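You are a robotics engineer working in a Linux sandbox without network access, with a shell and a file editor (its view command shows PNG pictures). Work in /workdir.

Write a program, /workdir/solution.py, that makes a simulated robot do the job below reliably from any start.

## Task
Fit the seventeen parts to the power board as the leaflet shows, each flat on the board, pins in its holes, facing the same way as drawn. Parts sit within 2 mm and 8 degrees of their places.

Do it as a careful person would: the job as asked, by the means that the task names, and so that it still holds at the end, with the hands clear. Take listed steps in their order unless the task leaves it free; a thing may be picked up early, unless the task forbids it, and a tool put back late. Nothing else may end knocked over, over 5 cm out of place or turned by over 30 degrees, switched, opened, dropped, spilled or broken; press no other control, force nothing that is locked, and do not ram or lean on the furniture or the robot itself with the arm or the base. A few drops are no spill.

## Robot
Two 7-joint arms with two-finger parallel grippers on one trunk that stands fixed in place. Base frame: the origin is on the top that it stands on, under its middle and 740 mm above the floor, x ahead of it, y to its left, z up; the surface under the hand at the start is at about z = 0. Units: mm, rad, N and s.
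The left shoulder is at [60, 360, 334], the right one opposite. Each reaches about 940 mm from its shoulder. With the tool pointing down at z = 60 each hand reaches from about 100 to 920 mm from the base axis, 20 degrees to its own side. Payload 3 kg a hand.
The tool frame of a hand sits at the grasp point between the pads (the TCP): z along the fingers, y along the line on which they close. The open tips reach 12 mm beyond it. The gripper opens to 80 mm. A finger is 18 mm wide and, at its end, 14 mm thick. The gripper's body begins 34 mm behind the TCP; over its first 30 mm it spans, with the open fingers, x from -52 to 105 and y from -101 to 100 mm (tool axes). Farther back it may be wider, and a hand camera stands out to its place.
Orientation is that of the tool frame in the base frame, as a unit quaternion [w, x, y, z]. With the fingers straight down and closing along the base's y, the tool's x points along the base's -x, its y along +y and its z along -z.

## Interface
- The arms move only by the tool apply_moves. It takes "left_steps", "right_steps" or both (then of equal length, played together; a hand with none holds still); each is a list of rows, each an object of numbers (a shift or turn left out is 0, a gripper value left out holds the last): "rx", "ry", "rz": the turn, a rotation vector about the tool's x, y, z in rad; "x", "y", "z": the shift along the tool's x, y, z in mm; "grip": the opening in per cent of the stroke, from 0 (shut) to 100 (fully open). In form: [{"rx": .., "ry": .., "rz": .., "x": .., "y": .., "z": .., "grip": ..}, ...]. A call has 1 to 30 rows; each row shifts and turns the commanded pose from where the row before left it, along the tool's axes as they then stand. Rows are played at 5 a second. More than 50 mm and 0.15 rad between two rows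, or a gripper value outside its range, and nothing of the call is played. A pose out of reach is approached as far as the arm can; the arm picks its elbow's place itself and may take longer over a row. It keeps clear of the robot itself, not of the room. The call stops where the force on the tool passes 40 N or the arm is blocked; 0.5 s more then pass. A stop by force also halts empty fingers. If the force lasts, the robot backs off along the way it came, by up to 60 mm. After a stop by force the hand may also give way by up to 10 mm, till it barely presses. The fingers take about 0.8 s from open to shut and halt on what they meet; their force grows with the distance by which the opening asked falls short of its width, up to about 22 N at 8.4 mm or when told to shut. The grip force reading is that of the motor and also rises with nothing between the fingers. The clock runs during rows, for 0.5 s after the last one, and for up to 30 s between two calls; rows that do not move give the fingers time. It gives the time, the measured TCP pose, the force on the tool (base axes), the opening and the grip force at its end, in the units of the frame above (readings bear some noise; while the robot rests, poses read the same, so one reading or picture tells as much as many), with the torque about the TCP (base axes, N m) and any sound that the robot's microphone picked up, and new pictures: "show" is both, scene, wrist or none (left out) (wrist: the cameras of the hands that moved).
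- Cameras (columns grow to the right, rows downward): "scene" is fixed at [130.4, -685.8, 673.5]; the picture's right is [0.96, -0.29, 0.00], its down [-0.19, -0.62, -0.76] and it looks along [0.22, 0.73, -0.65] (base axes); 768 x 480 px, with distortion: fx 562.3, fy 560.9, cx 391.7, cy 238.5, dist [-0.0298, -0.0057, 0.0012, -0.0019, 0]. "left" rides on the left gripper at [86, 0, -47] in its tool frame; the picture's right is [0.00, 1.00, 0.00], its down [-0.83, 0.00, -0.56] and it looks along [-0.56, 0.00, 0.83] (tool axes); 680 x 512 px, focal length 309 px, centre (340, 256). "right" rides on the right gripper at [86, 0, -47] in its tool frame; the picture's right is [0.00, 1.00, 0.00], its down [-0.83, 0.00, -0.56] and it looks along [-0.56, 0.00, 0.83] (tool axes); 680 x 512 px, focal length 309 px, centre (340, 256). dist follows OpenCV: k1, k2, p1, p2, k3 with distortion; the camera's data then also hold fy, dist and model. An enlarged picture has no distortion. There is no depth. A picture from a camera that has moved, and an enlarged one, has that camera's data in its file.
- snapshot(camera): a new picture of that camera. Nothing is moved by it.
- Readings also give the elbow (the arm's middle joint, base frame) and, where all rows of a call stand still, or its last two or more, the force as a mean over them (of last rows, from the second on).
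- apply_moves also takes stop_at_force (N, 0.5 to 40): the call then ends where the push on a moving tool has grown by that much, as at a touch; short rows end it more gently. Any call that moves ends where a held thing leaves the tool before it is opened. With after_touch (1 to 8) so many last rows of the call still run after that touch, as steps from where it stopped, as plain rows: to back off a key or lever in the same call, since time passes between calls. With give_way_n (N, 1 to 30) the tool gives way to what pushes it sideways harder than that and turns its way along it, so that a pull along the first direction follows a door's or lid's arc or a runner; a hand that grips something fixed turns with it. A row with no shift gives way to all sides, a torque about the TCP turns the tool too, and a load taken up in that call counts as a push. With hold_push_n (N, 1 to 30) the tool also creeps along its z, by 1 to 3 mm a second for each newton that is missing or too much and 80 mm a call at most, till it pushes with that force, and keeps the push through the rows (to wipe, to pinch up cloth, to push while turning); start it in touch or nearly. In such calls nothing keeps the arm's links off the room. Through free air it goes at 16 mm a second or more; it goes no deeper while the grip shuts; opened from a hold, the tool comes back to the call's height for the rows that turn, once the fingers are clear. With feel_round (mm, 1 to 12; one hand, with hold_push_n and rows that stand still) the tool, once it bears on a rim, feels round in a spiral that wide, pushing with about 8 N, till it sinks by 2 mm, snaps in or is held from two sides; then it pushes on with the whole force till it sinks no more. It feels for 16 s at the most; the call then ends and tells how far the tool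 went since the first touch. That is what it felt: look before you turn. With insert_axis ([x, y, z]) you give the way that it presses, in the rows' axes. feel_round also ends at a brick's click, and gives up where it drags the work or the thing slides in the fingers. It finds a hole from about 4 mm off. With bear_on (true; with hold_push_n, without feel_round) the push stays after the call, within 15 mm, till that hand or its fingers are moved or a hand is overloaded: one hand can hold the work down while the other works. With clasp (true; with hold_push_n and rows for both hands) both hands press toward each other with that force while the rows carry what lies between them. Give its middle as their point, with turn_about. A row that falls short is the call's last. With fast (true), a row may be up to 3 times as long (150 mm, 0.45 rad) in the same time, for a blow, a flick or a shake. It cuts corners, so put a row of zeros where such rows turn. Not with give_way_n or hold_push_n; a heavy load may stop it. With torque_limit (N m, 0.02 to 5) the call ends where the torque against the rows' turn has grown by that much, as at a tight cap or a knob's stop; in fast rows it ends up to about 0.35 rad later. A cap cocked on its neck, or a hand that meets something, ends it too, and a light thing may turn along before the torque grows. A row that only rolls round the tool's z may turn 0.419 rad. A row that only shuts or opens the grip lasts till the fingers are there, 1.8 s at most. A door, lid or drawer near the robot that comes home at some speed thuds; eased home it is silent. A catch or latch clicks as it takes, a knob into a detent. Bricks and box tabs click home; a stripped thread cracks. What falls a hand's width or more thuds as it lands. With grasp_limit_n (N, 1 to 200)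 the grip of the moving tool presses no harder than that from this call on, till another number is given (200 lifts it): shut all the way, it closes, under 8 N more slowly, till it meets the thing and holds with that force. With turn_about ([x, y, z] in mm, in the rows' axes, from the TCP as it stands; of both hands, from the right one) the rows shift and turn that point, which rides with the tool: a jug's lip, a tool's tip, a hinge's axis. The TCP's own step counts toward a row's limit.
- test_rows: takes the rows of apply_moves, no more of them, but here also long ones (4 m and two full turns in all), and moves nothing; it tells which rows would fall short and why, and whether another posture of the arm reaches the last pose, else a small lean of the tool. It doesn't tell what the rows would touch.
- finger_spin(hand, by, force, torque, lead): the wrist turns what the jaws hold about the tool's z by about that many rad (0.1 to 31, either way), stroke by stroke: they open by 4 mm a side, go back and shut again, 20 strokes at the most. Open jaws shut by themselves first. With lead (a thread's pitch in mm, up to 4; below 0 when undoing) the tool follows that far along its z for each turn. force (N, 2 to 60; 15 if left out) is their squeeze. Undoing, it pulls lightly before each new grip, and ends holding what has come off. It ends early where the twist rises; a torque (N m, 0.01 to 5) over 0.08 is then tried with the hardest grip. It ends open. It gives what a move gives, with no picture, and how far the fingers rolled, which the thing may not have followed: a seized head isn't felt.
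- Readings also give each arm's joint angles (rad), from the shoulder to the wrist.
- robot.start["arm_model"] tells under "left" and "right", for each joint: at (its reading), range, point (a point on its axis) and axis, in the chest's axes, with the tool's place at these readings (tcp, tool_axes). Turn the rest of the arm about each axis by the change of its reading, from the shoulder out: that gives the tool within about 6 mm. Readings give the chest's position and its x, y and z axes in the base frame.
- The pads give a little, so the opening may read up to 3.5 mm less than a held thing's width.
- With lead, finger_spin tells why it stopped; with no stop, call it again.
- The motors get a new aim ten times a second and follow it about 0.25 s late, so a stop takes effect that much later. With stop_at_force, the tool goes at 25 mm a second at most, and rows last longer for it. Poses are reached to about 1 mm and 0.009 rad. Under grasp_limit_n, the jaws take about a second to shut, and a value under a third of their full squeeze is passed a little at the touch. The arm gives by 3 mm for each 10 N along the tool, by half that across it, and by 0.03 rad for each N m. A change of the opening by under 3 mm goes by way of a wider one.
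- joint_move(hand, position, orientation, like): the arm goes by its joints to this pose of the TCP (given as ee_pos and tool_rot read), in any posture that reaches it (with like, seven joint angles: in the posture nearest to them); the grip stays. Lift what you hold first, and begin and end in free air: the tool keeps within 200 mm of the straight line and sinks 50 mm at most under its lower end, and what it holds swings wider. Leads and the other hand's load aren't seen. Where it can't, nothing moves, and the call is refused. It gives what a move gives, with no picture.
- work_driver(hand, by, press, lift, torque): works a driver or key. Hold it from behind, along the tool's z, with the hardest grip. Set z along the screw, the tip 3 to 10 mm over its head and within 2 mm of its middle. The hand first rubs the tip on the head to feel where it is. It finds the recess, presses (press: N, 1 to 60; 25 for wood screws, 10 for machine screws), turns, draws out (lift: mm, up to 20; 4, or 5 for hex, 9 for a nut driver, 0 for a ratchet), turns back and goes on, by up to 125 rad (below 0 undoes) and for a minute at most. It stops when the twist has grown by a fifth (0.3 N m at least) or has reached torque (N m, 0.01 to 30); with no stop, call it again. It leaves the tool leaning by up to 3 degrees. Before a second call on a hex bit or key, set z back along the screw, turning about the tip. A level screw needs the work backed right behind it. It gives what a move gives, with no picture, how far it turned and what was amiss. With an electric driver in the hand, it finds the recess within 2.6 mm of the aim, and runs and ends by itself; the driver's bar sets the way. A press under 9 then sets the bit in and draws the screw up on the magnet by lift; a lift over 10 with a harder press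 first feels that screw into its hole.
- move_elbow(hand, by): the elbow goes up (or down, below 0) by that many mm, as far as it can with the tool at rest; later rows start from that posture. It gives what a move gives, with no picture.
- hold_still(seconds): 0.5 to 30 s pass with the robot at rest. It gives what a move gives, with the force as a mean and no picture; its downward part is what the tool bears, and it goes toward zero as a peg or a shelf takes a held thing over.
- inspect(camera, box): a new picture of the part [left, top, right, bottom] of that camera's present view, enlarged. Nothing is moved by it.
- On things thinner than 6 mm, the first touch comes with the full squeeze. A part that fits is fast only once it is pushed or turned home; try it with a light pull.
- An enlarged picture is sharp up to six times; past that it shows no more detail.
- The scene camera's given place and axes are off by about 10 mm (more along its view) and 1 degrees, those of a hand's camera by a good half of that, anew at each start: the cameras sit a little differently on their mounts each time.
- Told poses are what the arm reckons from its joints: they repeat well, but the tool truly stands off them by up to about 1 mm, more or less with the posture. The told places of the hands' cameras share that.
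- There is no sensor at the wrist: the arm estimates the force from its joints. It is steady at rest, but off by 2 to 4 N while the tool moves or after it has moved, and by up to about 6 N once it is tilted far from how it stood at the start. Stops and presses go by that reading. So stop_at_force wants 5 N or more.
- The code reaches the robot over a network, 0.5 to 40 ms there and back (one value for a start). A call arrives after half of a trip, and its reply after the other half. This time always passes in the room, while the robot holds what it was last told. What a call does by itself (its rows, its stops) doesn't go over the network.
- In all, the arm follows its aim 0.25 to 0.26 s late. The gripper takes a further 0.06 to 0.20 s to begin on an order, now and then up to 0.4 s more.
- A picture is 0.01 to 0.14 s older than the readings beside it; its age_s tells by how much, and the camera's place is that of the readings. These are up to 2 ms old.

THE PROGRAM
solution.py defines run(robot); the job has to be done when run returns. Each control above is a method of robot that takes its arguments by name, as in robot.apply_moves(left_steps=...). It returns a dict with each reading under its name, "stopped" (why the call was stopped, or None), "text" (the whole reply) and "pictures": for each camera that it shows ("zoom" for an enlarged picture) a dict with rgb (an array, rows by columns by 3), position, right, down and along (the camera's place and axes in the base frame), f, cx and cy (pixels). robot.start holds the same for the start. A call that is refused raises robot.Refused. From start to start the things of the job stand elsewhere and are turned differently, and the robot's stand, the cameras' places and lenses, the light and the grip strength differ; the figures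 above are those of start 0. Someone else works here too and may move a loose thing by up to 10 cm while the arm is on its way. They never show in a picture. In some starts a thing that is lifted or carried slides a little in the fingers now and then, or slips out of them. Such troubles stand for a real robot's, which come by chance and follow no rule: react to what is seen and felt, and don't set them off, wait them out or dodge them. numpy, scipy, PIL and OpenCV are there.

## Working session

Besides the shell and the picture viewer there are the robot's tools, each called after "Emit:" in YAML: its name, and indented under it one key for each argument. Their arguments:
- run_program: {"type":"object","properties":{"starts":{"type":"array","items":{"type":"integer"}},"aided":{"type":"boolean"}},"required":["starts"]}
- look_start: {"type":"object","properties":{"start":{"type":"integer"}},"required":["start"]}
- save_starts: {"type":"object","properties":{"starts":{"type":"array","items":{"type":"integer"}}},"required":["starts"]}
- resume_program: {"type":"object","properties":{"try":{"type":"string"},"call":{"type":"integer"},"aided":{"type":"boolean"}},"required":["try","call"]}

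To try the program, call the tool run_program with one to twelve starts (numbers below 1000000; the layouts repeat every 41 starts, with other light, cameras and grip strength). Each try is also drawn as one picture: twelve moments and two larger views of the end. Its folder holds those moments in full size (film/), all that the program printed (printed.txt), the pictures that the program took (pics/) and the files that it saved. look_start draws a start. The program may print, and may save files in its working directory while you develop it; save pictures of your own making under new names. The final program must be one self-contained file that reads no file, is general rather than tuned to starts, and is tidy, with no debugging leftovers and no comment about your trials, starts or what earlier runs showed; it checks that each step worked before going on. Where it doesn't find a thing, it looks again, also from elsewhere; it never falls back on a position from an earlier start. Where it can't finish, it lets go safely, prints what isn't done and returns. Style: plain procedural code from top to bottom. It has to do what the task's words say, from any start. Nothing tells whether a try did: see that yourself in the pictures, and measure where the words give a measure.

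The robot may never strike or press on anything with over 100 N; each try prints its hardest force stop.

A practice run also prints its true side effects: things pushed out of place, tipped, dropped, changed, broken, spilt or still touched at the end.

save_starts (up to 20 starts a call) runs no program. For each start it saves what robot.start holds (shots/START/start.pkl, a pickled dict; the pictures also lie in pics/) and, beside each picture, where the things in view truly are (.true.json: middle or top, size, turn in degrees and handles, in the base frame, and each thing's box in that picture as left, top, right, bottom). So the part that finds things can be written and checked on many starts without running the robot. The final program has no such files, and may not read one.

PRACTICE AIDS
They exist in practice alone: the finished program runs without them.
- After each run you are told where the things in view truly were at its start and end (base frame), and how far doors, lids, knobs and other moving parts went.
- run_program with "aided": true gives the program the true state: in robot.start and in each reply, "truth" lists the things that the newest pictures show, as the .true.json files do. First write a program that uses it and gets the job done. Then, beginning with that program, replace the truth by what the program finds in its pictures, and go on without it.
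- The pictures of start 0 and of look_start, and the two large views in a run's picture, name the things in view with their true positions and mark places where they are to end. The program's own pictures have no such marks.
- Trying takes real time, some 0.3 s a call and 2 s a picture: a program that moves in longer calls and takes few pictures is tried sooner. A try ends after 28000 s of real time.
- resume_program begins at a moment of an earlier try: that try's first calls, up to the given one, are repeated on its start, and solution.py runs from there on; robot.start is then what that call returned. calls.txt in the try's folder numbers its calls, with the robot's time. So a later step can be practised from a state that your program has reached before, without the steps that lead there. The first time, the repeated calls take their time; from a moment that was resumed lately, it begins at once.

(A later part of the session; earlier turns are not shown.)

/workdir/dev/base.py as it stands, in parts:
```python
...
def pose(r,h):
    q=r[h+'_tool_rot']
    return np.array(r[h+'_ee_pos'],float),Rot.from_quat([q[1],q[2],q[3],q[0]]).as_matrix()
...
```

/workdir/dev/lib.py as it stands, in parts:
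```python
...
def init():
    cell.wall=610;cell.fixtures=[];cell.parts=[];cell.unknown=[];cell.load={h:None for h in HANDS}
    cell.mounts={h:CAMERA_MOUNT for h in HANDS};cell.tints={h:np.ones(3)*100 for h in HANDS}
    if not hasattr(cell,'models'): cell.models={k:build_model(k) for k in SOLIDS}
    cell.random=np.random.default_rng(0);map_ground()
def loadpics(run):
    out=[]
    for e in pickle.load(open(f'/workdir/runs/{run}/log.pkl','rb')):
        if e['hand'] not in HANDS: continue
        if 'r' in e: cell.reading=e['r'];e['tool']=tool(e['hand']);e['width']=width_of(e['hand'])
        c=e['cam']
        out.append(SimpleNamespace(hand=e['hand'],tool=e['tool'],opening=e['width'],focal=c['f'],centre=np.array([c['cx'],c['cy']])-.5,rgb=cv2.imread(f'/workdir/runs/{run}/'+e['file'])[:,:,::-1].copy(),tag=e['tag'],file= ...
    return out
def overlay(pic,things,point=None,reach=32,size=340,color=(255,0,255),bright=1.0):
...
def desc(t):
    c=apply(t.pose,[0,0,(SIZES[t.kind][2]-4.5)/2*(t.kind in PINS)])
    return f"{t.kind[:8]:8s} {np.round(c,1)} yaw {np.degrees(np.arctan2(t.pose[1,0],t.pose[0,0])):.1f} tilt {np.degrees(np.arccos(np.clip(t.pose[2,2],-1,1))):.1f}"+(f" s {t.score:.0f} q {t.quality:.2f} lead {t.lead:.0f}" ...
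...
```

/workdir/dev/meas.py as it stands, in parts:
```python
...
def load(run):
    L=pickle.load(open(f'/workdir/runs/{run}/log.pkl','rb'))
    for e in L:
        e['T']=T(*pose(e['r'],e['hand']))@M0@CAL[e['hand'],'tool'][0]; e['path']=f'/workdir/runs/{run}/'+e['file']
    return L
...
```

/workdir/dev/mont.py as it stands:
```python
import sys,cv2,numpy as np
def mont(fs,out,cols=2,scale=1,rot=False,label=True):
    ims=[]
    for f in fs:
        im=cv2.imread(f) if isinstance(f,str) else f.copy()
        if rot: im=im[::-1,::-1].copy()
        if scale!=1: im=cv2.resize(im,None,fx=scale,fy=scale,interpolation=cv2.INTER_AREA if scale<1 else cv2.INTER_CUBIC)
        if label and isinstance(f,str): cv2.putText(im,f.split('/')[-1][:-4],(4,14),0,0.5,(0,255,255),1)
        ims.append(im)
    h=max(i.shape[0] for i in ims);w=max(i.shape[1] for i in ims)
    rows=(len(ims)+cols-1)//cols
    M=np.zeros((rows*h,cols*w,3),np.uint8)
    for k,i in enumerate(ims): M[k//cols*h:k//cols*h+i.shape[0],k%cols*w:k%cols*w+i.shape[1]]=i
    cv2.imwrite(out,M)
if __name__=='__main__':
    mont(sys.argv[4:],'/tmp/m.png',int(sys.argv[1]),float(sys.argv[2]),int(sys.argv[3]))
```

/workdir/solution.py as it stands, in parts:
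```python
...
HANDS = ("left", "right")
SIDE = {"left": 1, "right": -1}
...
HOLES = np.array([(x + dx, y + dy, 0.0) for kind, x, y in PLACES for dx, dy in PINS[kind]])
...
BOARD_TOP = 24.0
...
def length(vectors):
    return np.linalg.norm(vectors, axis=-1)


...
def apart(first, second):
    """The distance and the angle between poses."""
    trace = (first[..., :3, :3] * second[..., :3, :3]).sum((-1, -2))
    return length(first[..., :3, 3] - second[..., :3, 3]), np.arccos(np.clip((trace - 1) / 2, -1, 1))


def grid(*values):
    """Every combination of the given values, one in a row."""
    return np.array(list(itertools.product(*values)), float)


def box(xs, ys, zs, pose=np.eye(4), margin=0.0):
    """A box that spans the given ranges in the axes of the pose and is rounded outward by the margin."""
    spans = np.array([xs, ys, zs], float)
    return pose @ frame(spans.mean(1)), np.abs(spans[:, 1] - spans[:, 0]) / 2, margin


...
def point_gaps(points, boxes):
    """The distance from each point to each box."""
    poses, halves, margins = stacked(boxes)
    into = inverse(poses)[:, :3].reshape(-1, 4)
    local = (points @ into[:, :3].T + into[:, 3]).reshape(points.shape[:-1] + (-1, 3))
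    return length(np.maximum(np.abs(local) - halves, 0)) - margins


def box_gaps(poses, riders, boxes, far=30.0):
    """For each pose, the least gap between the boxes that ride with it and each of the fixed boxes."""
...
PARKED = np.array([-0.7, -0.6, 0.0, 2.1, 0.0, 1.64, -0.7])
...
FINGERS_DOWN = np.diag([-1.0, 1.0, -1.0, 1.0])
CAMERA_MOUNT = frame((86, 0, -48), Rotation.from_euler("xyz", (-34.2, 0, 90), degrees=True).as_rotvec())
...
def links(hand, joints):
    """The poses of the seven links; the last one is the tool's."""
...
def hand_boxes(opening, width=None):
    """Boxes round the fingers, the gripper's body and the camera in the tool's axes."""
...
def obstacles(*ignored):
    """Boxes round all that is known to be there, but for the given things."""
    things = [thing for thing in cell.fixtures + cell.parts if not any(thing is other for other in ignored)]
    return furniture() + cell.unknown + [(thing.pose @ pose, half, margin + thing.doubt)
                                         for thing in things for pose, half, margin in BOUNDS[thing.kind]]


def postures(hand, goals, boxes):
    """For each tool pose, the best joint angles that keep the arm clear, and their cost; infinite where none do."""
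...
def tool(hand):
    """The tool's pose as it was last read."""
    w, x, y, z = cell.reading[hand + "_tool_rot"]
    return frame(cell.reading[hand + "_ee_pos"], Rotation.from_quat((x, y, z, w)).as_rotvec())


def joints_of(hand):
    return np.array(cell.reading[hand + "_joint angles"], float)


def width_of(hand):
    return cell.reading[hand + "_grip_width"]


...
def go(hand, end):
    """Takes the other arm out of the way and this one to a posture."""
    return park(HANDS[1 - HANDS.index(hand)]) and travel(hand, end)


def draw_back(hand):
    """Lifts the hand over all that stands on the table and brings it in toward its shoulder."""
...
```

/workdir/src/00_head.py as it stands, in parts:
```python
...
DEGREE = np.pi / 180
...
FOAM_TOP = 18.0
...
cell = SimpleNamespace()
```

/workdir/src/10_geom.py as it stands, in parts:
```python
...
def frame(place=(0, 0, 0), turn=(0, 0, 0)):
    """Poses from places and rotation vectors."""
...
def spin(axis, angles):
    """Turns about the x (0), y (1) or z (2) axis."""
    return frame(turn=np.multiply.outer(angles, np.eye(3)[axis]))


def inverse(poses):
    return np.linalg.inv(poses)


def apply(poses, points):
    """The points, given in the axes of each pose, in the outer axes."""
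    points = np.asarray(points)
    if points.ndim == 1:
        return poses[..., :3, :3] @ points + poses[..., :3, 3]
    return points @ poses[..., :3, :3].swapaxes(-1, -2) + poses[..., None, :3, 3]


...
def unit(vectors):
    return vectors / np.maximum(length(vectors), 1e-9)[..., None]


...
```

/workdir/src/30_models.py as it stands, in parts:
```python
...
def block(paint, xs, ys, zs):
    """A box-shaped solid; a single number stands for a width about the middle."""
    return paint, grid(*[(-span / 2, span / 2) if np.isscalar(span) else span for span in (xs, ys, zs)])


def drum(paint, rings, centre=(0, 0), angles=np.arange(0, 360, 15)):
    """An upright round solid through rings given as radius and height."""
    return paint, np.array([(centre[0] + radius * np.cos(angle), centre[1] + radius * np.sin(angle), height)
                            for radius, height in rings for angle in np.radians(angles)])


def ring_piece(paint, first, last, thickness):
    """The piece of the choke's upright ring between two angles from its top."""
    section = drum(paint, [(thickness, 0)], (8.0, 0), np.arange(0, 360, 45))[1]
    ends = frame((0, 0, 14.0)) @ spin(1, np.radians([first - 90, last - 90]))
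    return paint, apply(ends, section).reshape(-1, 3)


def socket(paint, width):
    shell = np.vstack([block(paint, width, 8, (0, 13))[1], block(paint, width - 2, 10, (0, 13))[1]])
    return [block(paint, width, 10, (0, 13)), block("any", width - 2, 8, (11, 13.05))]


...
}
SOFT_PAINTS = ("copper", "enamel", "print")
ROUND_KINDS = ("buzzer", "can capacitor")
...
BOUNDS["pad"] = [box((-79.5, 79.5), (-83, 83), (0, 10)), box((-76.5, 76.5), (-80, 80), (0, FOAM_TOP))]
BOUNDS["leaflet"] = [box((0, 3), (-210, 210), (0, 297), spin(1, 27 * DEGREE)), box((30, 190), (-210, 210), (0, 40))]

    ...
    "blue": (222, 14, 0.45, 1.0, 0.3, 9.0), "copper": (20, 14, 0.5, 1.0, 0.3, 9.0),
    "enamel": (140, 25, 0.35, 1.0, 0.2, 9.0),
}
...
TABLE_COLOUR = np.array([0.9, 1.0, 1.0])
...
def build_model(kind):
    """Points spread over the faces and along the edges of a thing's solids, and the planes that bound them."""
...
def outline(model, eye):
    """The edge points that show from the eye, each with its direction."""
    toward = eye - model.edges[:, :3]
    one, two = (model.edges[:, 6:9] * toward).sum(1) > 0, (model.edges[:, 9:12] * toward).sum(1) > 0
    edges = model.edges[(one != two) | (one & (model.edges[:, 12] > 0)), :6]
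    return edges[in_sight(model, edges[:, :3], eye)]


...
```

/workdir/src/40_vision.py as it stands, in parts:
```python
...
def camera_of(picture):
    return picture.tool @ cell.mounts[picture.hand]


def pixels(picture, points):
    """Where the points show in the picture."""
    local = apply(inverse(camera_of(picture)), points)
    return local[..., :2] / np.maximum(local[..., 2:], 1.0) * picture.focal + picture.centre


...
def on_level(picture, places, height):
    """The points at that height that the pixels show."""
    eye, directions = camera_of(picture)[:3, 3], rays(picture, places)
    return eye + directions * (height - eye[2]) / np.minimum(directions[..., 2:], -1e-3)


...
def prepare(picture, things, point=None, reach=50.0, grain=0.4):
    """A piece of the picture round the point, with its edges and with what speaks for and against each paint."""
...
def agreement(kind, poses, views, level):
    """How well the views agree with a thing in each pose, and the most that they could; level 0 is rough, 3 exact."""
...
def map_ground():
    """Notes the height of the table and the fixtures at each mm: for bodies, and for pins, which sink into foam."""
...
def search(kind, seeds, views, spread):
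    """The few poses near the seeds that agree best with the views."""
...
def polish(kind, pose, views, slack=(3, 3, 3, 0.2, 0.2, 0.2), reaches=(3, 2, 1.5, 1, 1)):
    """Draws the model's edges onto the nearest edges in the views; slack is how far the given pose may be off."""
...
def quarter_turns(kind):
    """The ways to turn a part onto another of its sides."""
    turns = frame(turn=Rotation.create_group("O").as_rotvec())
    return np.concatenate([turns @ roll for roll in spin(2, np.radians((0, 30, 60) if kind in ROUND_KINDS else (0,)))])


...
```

View /tmp/m.png

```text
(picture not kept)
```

```bash
cd /workdir; cat > dev/dims.py <<'E'
exec(open('/workdir/dev/lib.py').read())
init()
OUT,cell.fixtures,cell.mounts,cell.tints=pickle.load(open('/tmp/fit0.pkl','rb'));map_ground()
P=loadpics('005_start0')
def rounded(paint,w,d,zs,c):
    return paint,np.vstack([block(paint,w,d-2*c,(zs[0]+c,zs[1]-c))[1],block(paint,w-2*c,d,(zs[0]+c,zs[1]-c))[1],block(paint,w-2*c,d-2*c,zs)[1]])
SP={
'terminal block':(['tb2','tb3'],dict(w=22.6,d=12.6,h=17.2,ow=2.3,o0=3,o1=9,ox=7.5,sr=2.6,sy=0,sh=.1),lambda w,d,h,ow,o0,o1,ox,sr,sy,sh:[block("green",w,d,(0,h))]+[block("black",(x-ow,x+ow),(-d/2-.05,-4),(o0,o1)) for x in(-ox,0,ox)]+[drum("metal",[(sr,15),(sr,h+abs(sh)+.04)],(x,sy),np.arange(0,360,30)) for x in(-ox,0,ox)]),
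'relay':(['rl1','rl2'],dict(w=15.5,d=28.6,h=16,sw=14.6,s0=10,s1=13.6),lambda w,d,h,sw,s0,s1:[block("black",w,d,(0,h)),block("white",sw,(s0,s1),(14,h+.05))]),
'film capacitor':(['fc'],dict(w=11.6,d=26,h=20.8),lambda w,d,h:[block("yellow",w,d,(0,h))]),
'buzzer':(['bz'],dict(r=8.5,h=12,dr=1.6),lambda r,h,dr:[drum("black",[(r,0),(r,h)]),drum("any",[(dr,10),(dr,h+.05)])]),
'red socket':(['rs'],dict(w=14,d=10,h=13),lambda w,d,h:[block("red",w,d,(0,h))]),
'white socket':(['ws'],dict(w=22,d=10,h=13),lambda w,d,h:[block("white",w,d,(0,h))]),
'transformer':(['tr'],dict(bw=30,bd=22,bh=4,w=35,d=12,h=31.5,cw=22,cd=25.5,c0=8,c1=26.5,r=2.3,rx=-6,ry=10),lambda bw,bd,bh,w,d,h,cw,cd,c0,c1,r,rx,ry:[block("black",bw,bd,(0,bh)),block("black",w,d,(bh,h)),rounded("yellow",cw,cd,(c0,c1),1.2),drum("red",[(r,24),(r,c1+.1)],(rx,ry))]),
'can capacitor':(['can1','can2'],dict(r=11,h=31.7,c=1,tr=8.5,s0=4,a=2.6,si=7,cb=.5),lambda r,h,c,tr,s0,a,si,cb:[drum("blue",[(r-cb*.7,0),(r,cb),(r,h-c),(r-c*.7,h)]),drum("metal",[(tr,30),(tr,h+.05)]),drum("white",[(r+.08,s0),(r+.08,h-c+.1),(r-c*.7+.08,h+.1),(si,s0),(si,h+.1)],angles=-90+np.linspace(-1,1,5)*a*10)]),
'heat sink':(['hs1'],dict(t=2.5,h=38,d=14,f=.6,x1=9.4,x2=13.15,x3=16.9,wy=0),lambda t,h,d,f,x1,x2,x3,wy:[block("metal",2*x3,(wy-t/2,wy+t/2),(0,h))]+[block("metal",(s*x-f,s*x+f),d,(0,h)) for x in(x1,x2,x3) for s in(1,-1)]),
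'choke':(['ch'],dict(w=22,d=16,h=3),lambda w,d,h:[block("white",w,d,(0,h))]+SOLIDS0['choke'][1:]),
}
SOLIDS0=dict(SOLIDS)
m=frame(MIDDLES['relay']);V=[prepare(p,cell.fixtures,OUT['rl1'].pose[:3,3]) for p in P if p.tag=='rl1']
c=[OUT['rl1'].pose@m@t@inverse(m) for t in quarter_turns('relay') if abs(t[1,1])>.9]
c=np.array([polish('relay',p,V) for p in c if abs(p[2,2])<.5]);OUT['rl1'].pose=c[agreement('relay',c,V,3)[0].argmax()]
def esc(k,pose,V):
    s=0
    for v in V:
        e=outline(cell.models[k],apply(inverse(pose),camera_of(v)[:3,3]));uv=pixels(v,apply(pose,e[:,:3]));d=unit(pixels(v,apply(pose,e[:,:3]+.1*e[:,3:]))-uv)
        f=sum(cv2.remap(v.fields[l],uv[None].astype(np.float32),None,cv2.INTER_LINEAR)[0] for l in(0,1,2))/3
        s+=(f[:,0]*(d[:,0]**2-d[:,1]**2)+2*f[:,1]*d[:,0]*d[:,1]).mean()
    return s/len(V)
for k in sys.argv[1:]:
    k=[n for n in SP if n.startswith(k)][0];tags,par,fn=SP[k]
    V={t:[prepare(p,[],apply(OUT[t].pose,MIDDLES[k]),30,.17) for p in P if p.tag==t] for t in tags};poses={t:OUT[t].pose for t in tags}
    def ev(par,poses,re=(3,2,1.5)):
        SOLIDS[k]=fn(**par);cell.models[k]=build_model(k)
        ps={}
        for t in tags:
            p=poses[t];sl=(3,3,3,.2,.2,.2)
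            if t in('tr','ch','rl2','bz'):
                p=frame([*p[:2,3],4.7],(0,0,np.arctan2(p[1,0],p[0,0])));sl=(3,3,.03,.001,.001,.2)
            ps[t]=polish(k,p,V[t],sl,reaches=re)
        return sum(esc(k,ps[t],V[t]) for t in tags)/len(tags),ps
    best,poses=ev(par,poses,(4,4,3,3,2,2,1.5));b0=best
    for st in (1.2,.6,.3,.3,.15,.1):
        for n in par:
            for sg in (1,-1):
                while 1:
                    q=dict(par);q[n]+=sg*st
                    try: s,ps=ev(q,poses)
                    except Exception: break
                    if s>best+2e-4: best,poses,par=s,ps,q
                    else: break
    print(k,round(b0,3),round(best,3),{n:round(v,2) for n,v in par.items()},[desc(SimpleNamespace(kind=k,pose=p)) for p in poses.values()],flush=True)
E
(python3 dev/dims.py term relay film buz red white choke > /tmp/d1.txt 2>&1 &  python3 dev/dims.py trans can heat > /tmp/d2.txt 2>&1; wait); cat /tmp/d1.txt /tmp/d2.txt
```

```text
terminal block 0.686 0.735 {'w': 22.75, 'd': 12.9, 'h': 16.8, 'ow': 2.3, 'o0': 2.9, 'o1': 9.4, 'ox': 7.5, 'sr': -0.4, 'sy': 0, 'sh': 0.1} ['terminal [201.2 418.2   6.9] yaw 87.0 tilt 88.7', 'terminal [233.4 237.3   7.3] yaw -12.9 tilt 90.3']
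relay 0.673 0.741 {'w': 15.5, 'd': 28.6, 'h': 16.7, 'sw': 15.45, 's0': 9.6, 's1': 14.2} ['relay    [220.6 307.   10.6] yaw -42.3 tilt 99.6', 'relay    [201.1 381.8  11. ] yaw -105.8 tilt 0.1']
film capacitor 0.798 0.823 {'w': 11.0, 'd': 25.75, 'h': 20.8} ['film cap [217.  -90.4   6.2] yaw -145.4 tilt 90.4']
buzzer 0.805 0.851 {'r': 8.45, 'h': 11.75, 'dr': 0.5} ['buzzer   [ 419.1 -212.5    8.4] yaw 89.1 tilt 0.0']
red socket 0.719 0.745 {'w': 14.3, 'd': 9.6, 'h': 13} ['red sock [ 210.3 -167.5    5.3] yaw 160.7 tilt 90.7']
white socket 0.677 0.687 {'w': 22, 'd': 10.1, 'h': 12.25} ['white so [225.6 147.4  11.1] yaw 62.7 tilt 160.6']
choke 0.724 0.777 {'w': 22, 'd': 15.7, 'h': 2.55} ['choke    [ 367.5 -327.1   15.4] yaw 51.4 tilt 0.0']
transformer 0.515 0.671 {'bw': 30.9, 'bd': 23.7, 'bh': 6.55, 'w': 34.7, 'd': 11.85, 'h': 31.2, 'cw': 22.3, 'cd': 25.35, 'c0': 8.9, 'c1': 28.2, 'r': 1.1, 'rx': -6, 'ry': 10.6} ['transfor [320.6 476.7  18.3] yaw -8.2 tilt 0.1']
can capacitor 0.73 0.822 {'r': 11, 'h': 32.0, 'c': 1.4, 'tr': 8.75, 's0': 4.9, 'a': 2.9, 'si': 6.4, 'cb': 1.15} ['can capa [171.8 -70.4  11.1] yaw -46.4 tilt 89.9', 'can capa [ 353.3 -246.7   32. ] yaw -154.9 tilt 1.1']
heat sink 0.631 0.712 {'t': 2.8, 'h': 37.8, 'd': 13.5, 'f': -0.7, 'x1': 8.6, 'x2': 12.7, 'x3': 16.9, 'wy': -0.1} ['heat sin [253.2 431.4  17.4] yaw 27.9 tilt 67.9']
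```

View /tmp/m2.png

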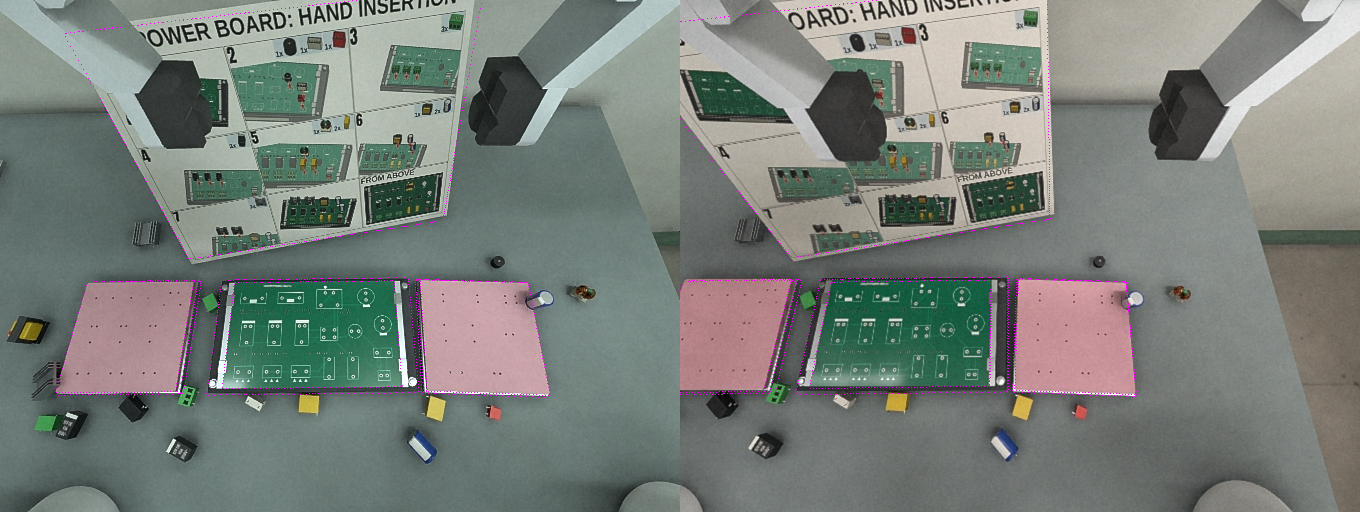

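```bash
cd /workdir; python3 - <<'E'
p='src/30_models.py';s=open(p).read()
a=s.index('def socket');b=s.index('SOFT_PAINTS')
s=s[:a]+'''def cushion(paint, width, depth, zs, rim):
    """A box-shaped solid with its edges taken off."""
    inner = (width - 2 * rim, depth - 2 * rim, (zs[0] + rim, zs[1] - rim))
    spans = [(width, *inner[1:]), (inner[0], depth, inner[2]), (*inner[:2], zs)]
    return paint, np.vstack([block(paint, *span)[1] for span in spans])


SOLIDS = {
    "buzzer": [drum("black", [(8.5, 0), (8.5, 11.9)]), drum("any", [(1.6, 10), (1.6, 11.95)])],
    "white socket": [block("white", 22, 9.8, (0, 12.8)), block("white", 20, 7.8, (11, 12.85))],
    "red socket": [block("red", 14, 9.8, (0, 12.8)), block("red", 12, 7.8, (11, 12.85))],
    "terminal block": [block("green", 22.8, 12.9, (0, 17))]
    + [block("black", (x - 2.3, x + 2.3), (-6.5, -4), (2.9, 9.4)) for x in (-7.5, 0, 7.5)]
    + [drum("metal", [(2.7, 15), (2.7, 17.05)], (x, 0), np.arange(0, 360, 30)) for x in (-7.5, 0, 7.5)],
    "relay": [block("black", 15.5, 28.7, (0, 16.8)), block("white", 15.2, (9.6, 14.1), (15, 16.85)),
              block("print", 13, (-12, 7), (15, 16.85))],
    "choke": [block("white", 22, 15.8, (0, 2.7))]
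    + [ring_piece("enamel", first, first + 50, 3.7) for first in (-25, 155)]
    + [ring_piece("copper", side + first, side + first + 44, 5.0) for side in (0, 180) for first in (24, 68, 112)],
    "film capacitor": [block("yellow", 11.3, 25.8, (0, 20.9))],
    "transformer": [block("black", 30.9, 23.7, (0, 6.6)), block("iron", 34.7, 11.9, (6.6, 31.4)),
                    cushion("yellow", 22.3, 25.4, (9, 28.3), 1.2), drum("red", [(2.3, 25), (2.3, 28.4)], (-6, 10.2))],
    "can capacitor": [drum("blue", [(10.2, 0), (11, 1.1), (11, 30.6), (10, 32)]),
                      drum("metal", [(8.7, 30), (8.7, 32.05)]),
                      drum("white", [(11.08, 4.9), (11.08, 30.7), (10.1, 32.1), (6.4, 4.9), (6.4, 32.1)],
                           angles=np.linspace(-119, -61, 5))],
    "heat sink": [block("metal", 34, 2.8, (0, 37.8)), block("black", 10, (-5.5, 0), (10, 19))]
    + [block("metal", (x - 0.65, x + 0.65), 13.7, (0, 37.8)) for x in (-16.9, -12.75, -8.6, 8.6, 12.75, 16.9)],
    "board": [block("black", 284, 160, (-24, -12)), block("board", 236, 144, (-12, 0))],
    "pad": [block("metal", 159, 166, (0, 10)), block("foam", 153, 160, (5, FOAM_TOP))],
    "leaflet": [("paper", apply(spin(1, 27 * DEGREE), block("paper", (0, 1), 420, (0, 297))[1]))],
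}
'''+s[b:]
s=s.replace('''    "enamel": (140, 25, 0.35, 1.0, 0.2, 9.0),''','''    "enamel": (140, 25, 0.35, 1.0, 0.2, 9.0), "iron": (0, 180, 0.0, 0.4, 0.0, 0.7),''')
open(p,'w').write(s)
E
cat > dev/dims2.py <<'E'
exec(open('/workdir/dev/dims.py').read().split('for k in sys.argv')[0])
W=loadpics('008_start0');VW=[prepare(p,[]) for p in W[:3]]
def opt(k,par,fn,pose,V,sl,steps):
    def ev(par,pose):
        SOLIDS[k]=fn(**par);cell.models[k]=build_model(k);p=polish(k,pose,V,sl,reaches=(3,2,1.5));return esc(k,p,V),p
    best,pose=ev(par,pose);b0=best
    for st in steps:
        for n in par:
            for sg in(1,-1):
                while 1:
                    q=dict(par);q[n]+=sg*st;s,p=ev(q,pose)
                    if s>best+2e-4: best,pose,par=s,p,q
                    else: break
    print(k,b0,best,par,pose[:3,3]);return pose
f=cell.fixtures[3]
f.pose=opt('leaflet',dict(a=54,w=420,h=297,z=0),lambda a,w,h,z:[("paper",apply(spin(1,a/2*DEGREE),block("paper",(0,1),w,(z,h))[1]))],f.pose,VW,(9,9,.01,1e-5,1e-5,.1),(8,4,4,2,2,1))
f=cell.fixtures[2];V=VW+[prepare(p,[]) for p in P if p.tag=='board']+[prepare(p,[],on_level(p,[340,256],10),60,.4) for p in P if p.tag in('can2','rs','fc')]
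f.pose=opt('pad',dict(a=159,b=166,h=10,c=153,d=160,t=18),lambda a,b,h,c,d,t:[block("metal",a,b,(0,h)),block("foam",c,d,(5,t))],f.pose,V,(9,9,.01,1e-5,1e-5,.1),(2,1,1,.5))
mont([overlay(p,cell.fixtures) for p in [W[1]]+[P[i] for i in (53,66,37)]],'/tmp/m2.png',2)
E
python3 dev/dims2.py
```

```text
leaflet 0.4272178190281382 0.596011510973309 {'a': 62, 'w': 425, 'h': 305, 'z': 3} [463.41  60.91  -0.  ]
pad 0.2839932322247179 0.3157366650515167 {'a': 153, 'b': 163, 'h': 9, 'c': 153, 'd': 160.5, 't': 18} [ 311.11 -164.12    0.01]
```

View /tmp/m2.png

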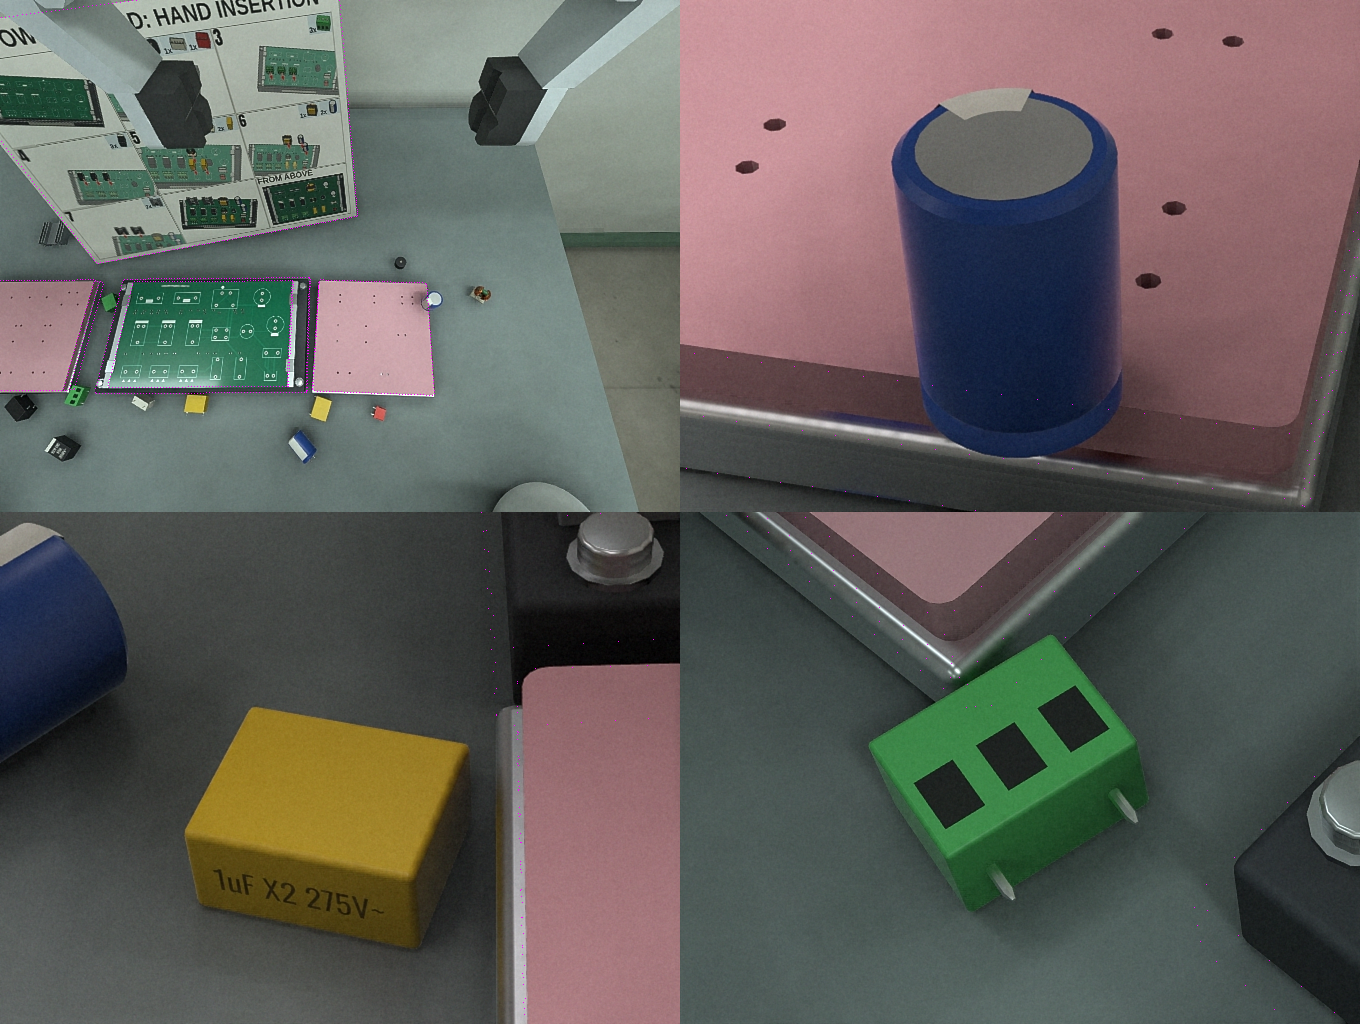

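```bash
cd /workdir; python3 - <<'E'
p='src/30_models.py';s=open(p).read()
s=s.replace('''apply(spin(1, 27 * DEGREE), block("paper", (0, 1), 420, (0, 297))[1])''','''apply(LEAFLET_LEAN, block("paper", (0, 1), 424, (3, 305))[1])''')
s=s.replace('''box((0, 3), (-210, 210), (0, 297), spin(1, 27 * DEGREE)), box((30, 190), (-210, 210), (0, 40))''','''box((0, 3), (-212, 212), (0, 305), LEAFLET_LEAN), box((0, 190), (-212, 212), (0, 2))''')
s=s.replace('''SOLIDS = {
''','''LEAFLET_LEAN = spin(1, 31 * DEGREE)
SOLIDS = {
''')
open(p,'w').write(s)
E
cat > src/50_look.py <<'E'
# ---------------------------------------------------------------- looking

def hands_for(point):
    """The hands in the order in which they suit a place; the one at work is favoured."""
    def unease(hand):
        working = apart(tool(hand), links(hand, PARKED)[6])[0] > 10
        return abs(length(point[:2] - (60, 360 * SIDE[hand])) - 500) - 150 * working
    return sorted(HANDS, key=unease)


def look(hand, point, span, distance, judge, target=None):
    """Takes the camera to the reachable view of the point that the judge likes best, and takes a picture."""
    heading = np.arctan2(-tool(hand)[0, 1], tool(hand)[1, 1])
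    yaw, tilt, right, down, stretch = grid(np.radians(np.arange(0, 360, 30)), np.radians((0, 17, 34)), (-0.45, 0, 0.45),
                                           (-0.35, -0.05), (1.0, 1.5)).T
    goals = spin(2, heading + yaw) @ FINGERS_DOWN @ spin(1, tilt)
    cameras = goals @ cell.mounts[hand]
    toward = -(cameras[:, :3, :3] @ unit(np.c_[right, down, np.ones_like(right)])[..., None])[..., 0]
    goals[:, :3, 3] = point + toward * distance * stretch[:, None] - cameras[:, :3, 3]
    shift, turn = apart(goals, tool(hand))
    boxes, sight = obstacles(), point + toward[:, None] * np.geomspace(14, distance, 14)[:, None]
    hidden = np.clip(8 - point_gaps(sight, obstacles(target)).min((1, 2)), 0, 8) / 8
    fingered = np.maximum(down + span / 2 / (distance * stretch) - 0.3, 0)
    costs = judge(goals, toward) + 0.5 * turn + shift / 500 + 3 * hidden + 8 * fingered + 2 * (stretch - 1)
    for batch in np.array_split(np.argsort(costs), 12):
        batch = batch[box_gaps(goals[batch], hand_boxes(width_of(hand)), boxes).min(1) > 18]
        if len(batch):
            joints, effort = postures(hand, goals[batch], boxes)
            for index in np.argsort(effort + costs[batch])[:2]:
                if np.isfinite(effort[index]) and go(hand, joints[index]):
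                    return take_picture(hand, point, span)
    return None


def fresh_view(point, pictures, height, gap):
    """A judge that likes views from that high an angle which lie the gap away from those of the pictures."""
    def judge(goals, toward):
        costs = 3 * np.abs(np.arcsin(np.clip(toward[:, 2], -1, 1)) - height)
        for picture in pictures:
            between = np.arccos(np.clip(toward @ unit(camera_of(picture)[:3, 3] - point), -1, 1))
            costs += 6 * np.maximum(gap - between, 0)
        return costs
    return judge


def hole_matches(picture, board, reach):
    """For each hole in the picture, how much the board round its expected place looks like a hole, every 0.25 mm."""
    half = int((reach + 3) * 4)
    offsets = np.dstack([*np.meshgrid(*[np.arange(-half, half + 1) / 4] * 2), np.zeros((2 * half + 1,) * 2)])
    radius = np.hypot(*np.mgrid[-12:13, -12:13]) / 4
    pattern = cv2.GaussianBlur(np.select([radius < 1.1, radius < 2.3], [0, 1], 0.25).astype(np.float32), (0, 0), 1.2)
    red, matches = picture.rgb[..., 0].astype(np.float32), {}
    for index, hole in enumerate(HOLES):
        if np.all(np.abs(pixels(picture, apply(board, hole)) - (340, 256)) < (328, 244)):
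            flat = cv2.remap(red, pixels(picture, apply(board, offsets + hole)).astype(np.float32), None, cv2.INTER_CUBIC)
            matches[index] = cv2.matchTemplate(flat, pattern, cv2.TM_CCOEFF_NORMED)
    return matches


def peak(match):
    """The offset in mm of a match's best place from its middle, and its height."""
    row, column = np.add(np.unravel_index(match[1:-1, 1:-1].argmax(), match[1:-1, 1:-1].shape), 1)
    fine = [(after - before) / 2 / max(2 * here - before - after, abs(after - before), 1e-6)
            for before, here, after in (match[row, column - 1:column + 2], match[row - 1:row + 2, column])]
    return np.r_[(np.add((column, row), fine) - len(match) // 2) / 4, 0], match[row, column]


def find_holes(picture, board, reach):
    """The holes that show in the picture: their places on the board and in the picture."""
    matches = hole_matches(picture, board, reach)
    if len(matches) < 4:
        return np.zeros((0, 3)), np.zeros((0, 2))
    votes = sum(cv2.dilate(np.maximum(match, 0) ** 2, np.ones((5, 5))) for match in matches.values())
    board = board @ frame(peak(cv2.GaussianBlur(votes, (0, 0), 2))[0])
    peaks = {index: peak(match) for index, match in hole_matches(picture, board, 2.5).items()}
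    good = [index for index in peaks if peaks[index][1] > 0.65]
    seen = HOLES[good] + np.reshape([peaks[index][0] for index in good], (-1, 3))
    return HOLES[good], pixels(picture, apply(board, seen))


def calibrate(hand, board):
    """Finds how the hand's camera sits, and the board's pose as this arm reckons it, from views of the holes."""
    def errors(values):
        cell.mounts[hand] = CAMERA_MOUNT @ frame(values[:3], values[3:6])
        cell.boards[hand] = board @ frame(values[6:9], values[9:])
        misses = [(pixels(picture, apply(cell.boards[hand], holes)) - spots).ravel() for picture, holes, spots in found]
        return np.concatenate(misses + [values / [4, 4, 4, 0.01, 0.01, 0.01, 30, 30, 0.5, 0.002, 0.002, 0.1]])

    def judge(goals, toward):
        costs = 3 * np.abs(toward[:, 2] - 0.93)
        for picture, _, _ in found:
            costs += 4 * np.maximum(1.1 - apart(goals, picture.tool)[1], 0)
            costs += np.abs(goals[:, 2, 2] - picture.tool[2, 2]) < 0.08
        return costs

    found, values = [], np.zeros(12)
    errors(values)
    for _ in range(7):
        picture = look(hand, board[:3, 3], 190, 240, judge) if len(found) < 4 else None
        if picture is None:
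            break
        holes, spots = find_holes(picture, cell.boards[hand], 18)
        if len(holes) >= 14:
            found.append((picture, holes, spots))
            values = least_squares(errors, values, loss="soft_l1", f_scale=0.7, x_scale="jac").x
            errors(values)
    return len(found) >= 3


def fit_fixture(kind, views, about, xs, ys, yaws):
    """The best fit of a fixture among level poses about the given one."""
    choices = grid(xs, ys, [0], [0], [0], np.radians(yaws))
    poses = search(kind, about @ frame(choices[:, :3], choices[:, 3:]), views, np.array([10, 10, 0, 0, 0, 0.08]))
    pose = polish(kind, poses[0], views, (9, 9, 0.01, 1e-5, 1e-5, 0.1))
    score, ideal = agreement(kind, pose[None], views, 3)
    return SimpleNamespace(kind=kind, pose=pose, quality=score[0] / ideal[0], doubt=3.0 if kind == "leaflet" else 0.5)


def wide_picture(hand, y):
    """A picture of the whole table from high up; it also gives the colour cast of the hand's camera."""
    joints, effort = postures(hand, (frame((330, y, 400)) @ FINGERS_DOWN @ spin(1, 14 * DEGREE))[None], obstacles())
    if np.isfinite(effort[0]):
        go(hand, joints[0])
    picture = take_picture(hand)
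    colours = cv2.blur(picture.rgb[:330, 120:560].astype(np.float32), (5, 5))[::3, ::3].reshape(-1, 3) + 1
    usual = np.median(colours, 0)
    for _ in range(4):
        usual = np.median(colours[np.argsort(length(np.log(colours / usual)))[:len(colours) // 3]], 0)
    cell.tints[hand] = usual / TABLE_COLOUR
    return picture


def fit_board(pictures):
    views = [prepare(picture, []) for picture in pictures]
    return fit_fixture("board", views, frame((0, 0, BOARD_TOP)), range(140, 520, 20), range(-660, 661, 20),
                       range(-120, -59, 12))


def fit_surroundings(pictures, board):
    """Finds the foam pad on each side of the board and the leaflet behind it."""
    views = [prepare(picture, [board]) for picture in pictures]
    under = frame((*board.pose[:2, 3], 0))
    things = [fit_fixture("pad", views, under, range(-120, 121, 20), side * np.arange(200, 381, 20), range(-36, 37, 12))
              for side in (1, -1)]
    things.append(fit_fixture("leaflet", views, under, range(90, 260, 15), range(-160, 161, 20), range(-24, 25, 6)))
    cell.fixtures = [board] + things
    map_ground()


def set_up():
    """Finds the board, the pads and the leaflet and calibrates both cameras; tells whether that worked."""
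    cell.unknown = [box((150, 700), (-1200, 1200), (0, 290))]
    for hand in HANDS:
        draw_back(hand)
    pictures = [wide_picture("right", -150)]
    board = fit_board(pictures)
    pictures.append(wide_picture("right", np.clip(board.pose[1, 3] - 130, -630, 0)))
    fit_surroundings(pictures, fit_board(pictures))
    board = cell.fixtures[0]
    cell.wall = board.pose[0, 3] + 395
    cell.unknown = [box((150, 900), (board.pose[1, 3] + 610, 1500), (0, 200))]
    if not calibrate("right", board.pose) or not calibrate("left", cell.boards["right"]):
        return False
    pictures.append(wide_picture("left", np.clip(board.pose[1, 3] + 130, -120, 60)))
    board.pose = cell.boards["right"] @ frame((inverse(cell.boards["right"]) @ cell.boards["left"])[:3, 3] / 2)
    fit_surroundings(pictures, board)
    return True


def look_over(point, span=250, height=75 * DEGREE):
    """Two steep pictures of the table round a point, from one hand."""
    for hand in hands_for(point):
        pictures = []
        for _ in range(2):
            fresh = fresh_view(point, pictures, height, 32 * DEGREE)
            picture = look(hand, point, span, 300, lambda goals, toward: fresh(goals, toward) + 2 * goals[:, 0, 1] ** 2)
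            pictures += [picture] * (picture is not None)
        if pictures:
            return pictures
    return []


E
cat > dev/dbg.py <<'E'

# ---- development layer
import pickle, time, os
np.set_printoptions(suppress=True, precision=1, linewidth=170)
cv2.setNumThreads(1)
_LOG=[];_TAG=['x'];_TRUTH=[[]]
def dbg(*a):
    with open('dbg.txt','a') as f: print(f"[{cell.reading['clock']:.0f}|{time.process_time():.0f}|{len(_LOG)}]",*a,file=f)
_take=take_picture
def take_picture(hand,point=None,span=0.0):
    p=_take(hand,point,span);n=len(_LOG);p.number=n
    cv2.imwrite(f'v{n:03d}.png',p.rgb[:,:,::-1],[cv2.IMWRITE_PNG_COMPRESSION,1])
    _LOG.append(dict(tag=_TAG[0],hand=hand,cam=dict(f=p.focal,cx=p.centre[0]+.5,cy=p.centre[1]+.5),file=f'v{n:03d}.png',tool=p.tool,width=p.opening,point=point,span=span,truth=_TRUTH[0],
        parts=[SimpleNamespace(kind=t.kind,pose=t.pose.copy(),doubt=t.doubt) for t in cell.parts]))
    _save()
    return p
def _save():
    pickle.dump(_LOG,open('log.pkl','wb'))
    pickle.dump({k:getattr(cell,k) for k in('mounts','tints','boards','fixtures','wall','unknown')},open('cell.pkl','wb'))
class _Spy:
    def __init__(s,r): s.r=r;s.Refused=r.Refused;s.start=r.start;s.n=0
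    def __getattr__(s,name):
        def f(**k):
            s.n+=1
            try: r=getattr(s.r,name)(**k)
            except s.Refused as e:
                dbg('REFUSED',s.n,name,str(e)[:200]);raise
            if r.get('truth'): _TRUTH[0]=r['truth']
            if r.get('stopped') and 'stop_at_force' not in k: dbg('STOPPED',s.n,name,str(r['stopped'])[:200])
            return r
        return f
_settle=settle
def settle(hand,goal):
    ok=_settle(hand,goal)
    if not ok and not cell.reading['stopped']: dbg('SHORT',cell.robot.n,hand,np.round(apart(tool(hand),goal),2).tolist(),goal[:3,3],np.round(joints_of(hand),2).tolist(),[l[:200] for l in cell.reading['text'].split('\n') if not l.startswith(('left','right','chest','clock','stops so'))])
    return ok
E
cat > /tmp/run2.py <<'E'
def run(robot):
    cell.robot=robot=_Spy(robot); cell.reading=robot.start; cell.wall=610; cell.fixtures=[]; cell.parts=[]
    cell.load={h:None for h in HANDS}; cell.aim={h:tool(h) for h in HANDS}
    cell.mounts={h:CAMERA_MOUNT for h in HANDS};cell.tints={};cell.boards={}
    cell.models={k:build_model(k) for k in SOLIDS};cell.random=np.random.default_rng(0)
    _TAG[0]='setup'
    ok=set_up();_save()
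    print(ok,cell.reading['clock'])
    if not ok: return
    b=cell.fixtures[0].pose[:3,3];T={}
    _TAG[0]='tile'
    for i,y in enumerate((420,210,0,-210,-420)):
        for x in (-95,95)[::(-1)**i]:
            look_over(np.array([b[0]+x,b[1]+y,10]))
            for e in _LOG[-2:]:
                for t in e['truth']: T[t['name'],tuple(t['centre'])]=t
    print(len(T),cell.reading['clock'])
    cell.unknown+=[box((-15,15),(-15,15),(-15,15),frame(t['centre']),5) for t in T.values()]
    for t in sorted(T.values(),key=lambda t:t['centre'][1]):
        _TAG[0]=t;p=np.array(t['centre']);ps=[]
        for h in hands_for(p):
            for _ in range(3):
                q=look(h,p,80,150,fresh_view(p,ps,55*DEGREE,55*DEGREE))
                if q is not None: ps.append(q)
            if ps: break
        dbg(t['name'],h,len(ps))
    print(time.process_time())
E
cat src/*.py dev/dbg.py /tmp/run2.py > solution.py
cat > dev/t2.py <<'E'
exec(open('/workdir/dev/lib.py').read())
ims=[]
for s in range(12):
    init();P=loadpics(f'008_start{s}')
    for picture in P[:3]:
        colours = cv2.blur(picture.rgb[:330, 120:560].astype(np.float32), (5, 5))[::3, ::3].reshape(-1, 3) + 1
        usual = np.median(colours, 0)
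        for _ in range(4): usual = np.median(colours[np.argsort(length(np.log(colours / usual)))[:len(colours) // 3]], 0)
        cell.tints[picture.hand]=usual/TABLE_COLOUR
    t=time.time();b=fit_board(P[2:3]);fit_surroundings(P[2:3],b)
    print(s,cell.tints['right'].round(),round(time.time()-t,1),[(np.round(f.pose[:2,3]-(b.pose[:2,3] if f is not b else 0)).astype(int).tolist(),round(np.degrees(np.arctan2(f.pose[1,0],f.pose[0,0]))),round(float(f.quality),2)) for f in cell.fixtures])
    ims.append(overlay(P[2],cell.fixtures))
mont(ims,'/tmp/m.png',4,.5)
E
python3 dev/t2.py
```

```text
0 [124. 117. 114.] 0.6 [([311, 71], -90, 0.55), ([0, 262], 0, 0.49), ([-4, -238], -2, 0.62), ([281, 20], -8, 0.08)]
1 [91. 85. 80.] 0.4 [([262, 72], -90, 0.55), ([2, 264], 0, 0.64), ([-2, -265], -1, 0.64), ([264, 84], -2, -0.16)]
2 [116. 110. 103.] 0.4 [([321, 117], -90, 0.44), ([0, 258], 0, 0.59), ([9, -252], -5, 0.62), ([244, -12], 27, -0.12)]
3 [123. 112. 102.] 0.5 [([317, -28], -91, 0.62), ([6, 237], -5, 0.49), ([0, -287], -5, 0.72), ([258, -33], 13, -0.07)]
4 [86. 87. 81.] 0.4 [([222, -76], -90, 0.46), ([-1, 264], 0, 0.71), ([-13, -253], 2, 0.67), ([175, 30], 3, 0.06)]
5 [91. 86. 86.] 0.4 [([307, 29], -90, 0.6), ([-2, 264], 1, 0.54), ([0, -263], 1, 0.67), ([226, 39], -1, -0.17)]
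6 [114. 110. 107.] 0.4 [([316, 21], -90, 0.49), ([21, 291], -9, 0.5), ([13, -300], -2, 0.63), ([232, -104], 20, -0.09)]
7 [106.  92.  85.] 0.4 [([312, 17], -90, 0.46), ([1, 260], 0, 0.51), ([-18, -260], 0, 0.6), ([260, -174], -25, -0.08)]
8 [90. 83. 81.] 0.4 [([316, 14], -90, 0.65), ([-2, 262], 1, 0.54), ([1, -267], 0, 0.72), ([256, 66], 3, 0.12)]
9 [113. 105. 103.] 0.5 [([323, -83], -90, 0.52), ([0, 259], 0, 0.44), ([-3, -262], 0, 0.75), ([246, -15], 14, 0.09)]
10 [118. 113. 107.] 0.4 [([323, 27], -91, 0.49), ([3, 267], -1, 0.49), ([-69, -300], -4, 0.54), ([249, -92], 22, -0.1)]
11 [125. 120. 124.] 0.4 [([317, -383], -90, 0.45), ([1, 266], 0, 0.77), ([4, -250], -2, 0.56), ([235, -13], 8, 0.2)]
```

```bash
cd /workdir; cat > /tmp/a.py <<'E'
exec(open('/workdir/dev/lib.py').read())
init();OUT,cell.fixtures,cell.mounts,cell.tints=pickle.load(open('/tmp/fit0.pkl','rb'))
W=loadpics('008_start0');f=cell.fixtures[3];f.pose[:2,3]=(463.4,60.9)
f.pose=polish('leaflet',f.pose,[prepare(p,[]) for p in W[:3]],(9,9,.01,1e-5,1e-5,.1))
y,z=np.meshgrid(np.arange(220,-220,-.5),np.arange(310,0,-.5))
im=cv2.remap(W[0].rgb[:,:,::-1],pixels(W[0],apply(f.pose@LEAFLET_LEAN,np.dstack([0*y,y,z]))).astype(np.float32),None,cv2.INTER_CUBIC)
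cv2.imwrite('/tmp/m.png',im)
E
python3 /tmp/a.py
```

```text
(no output)
```

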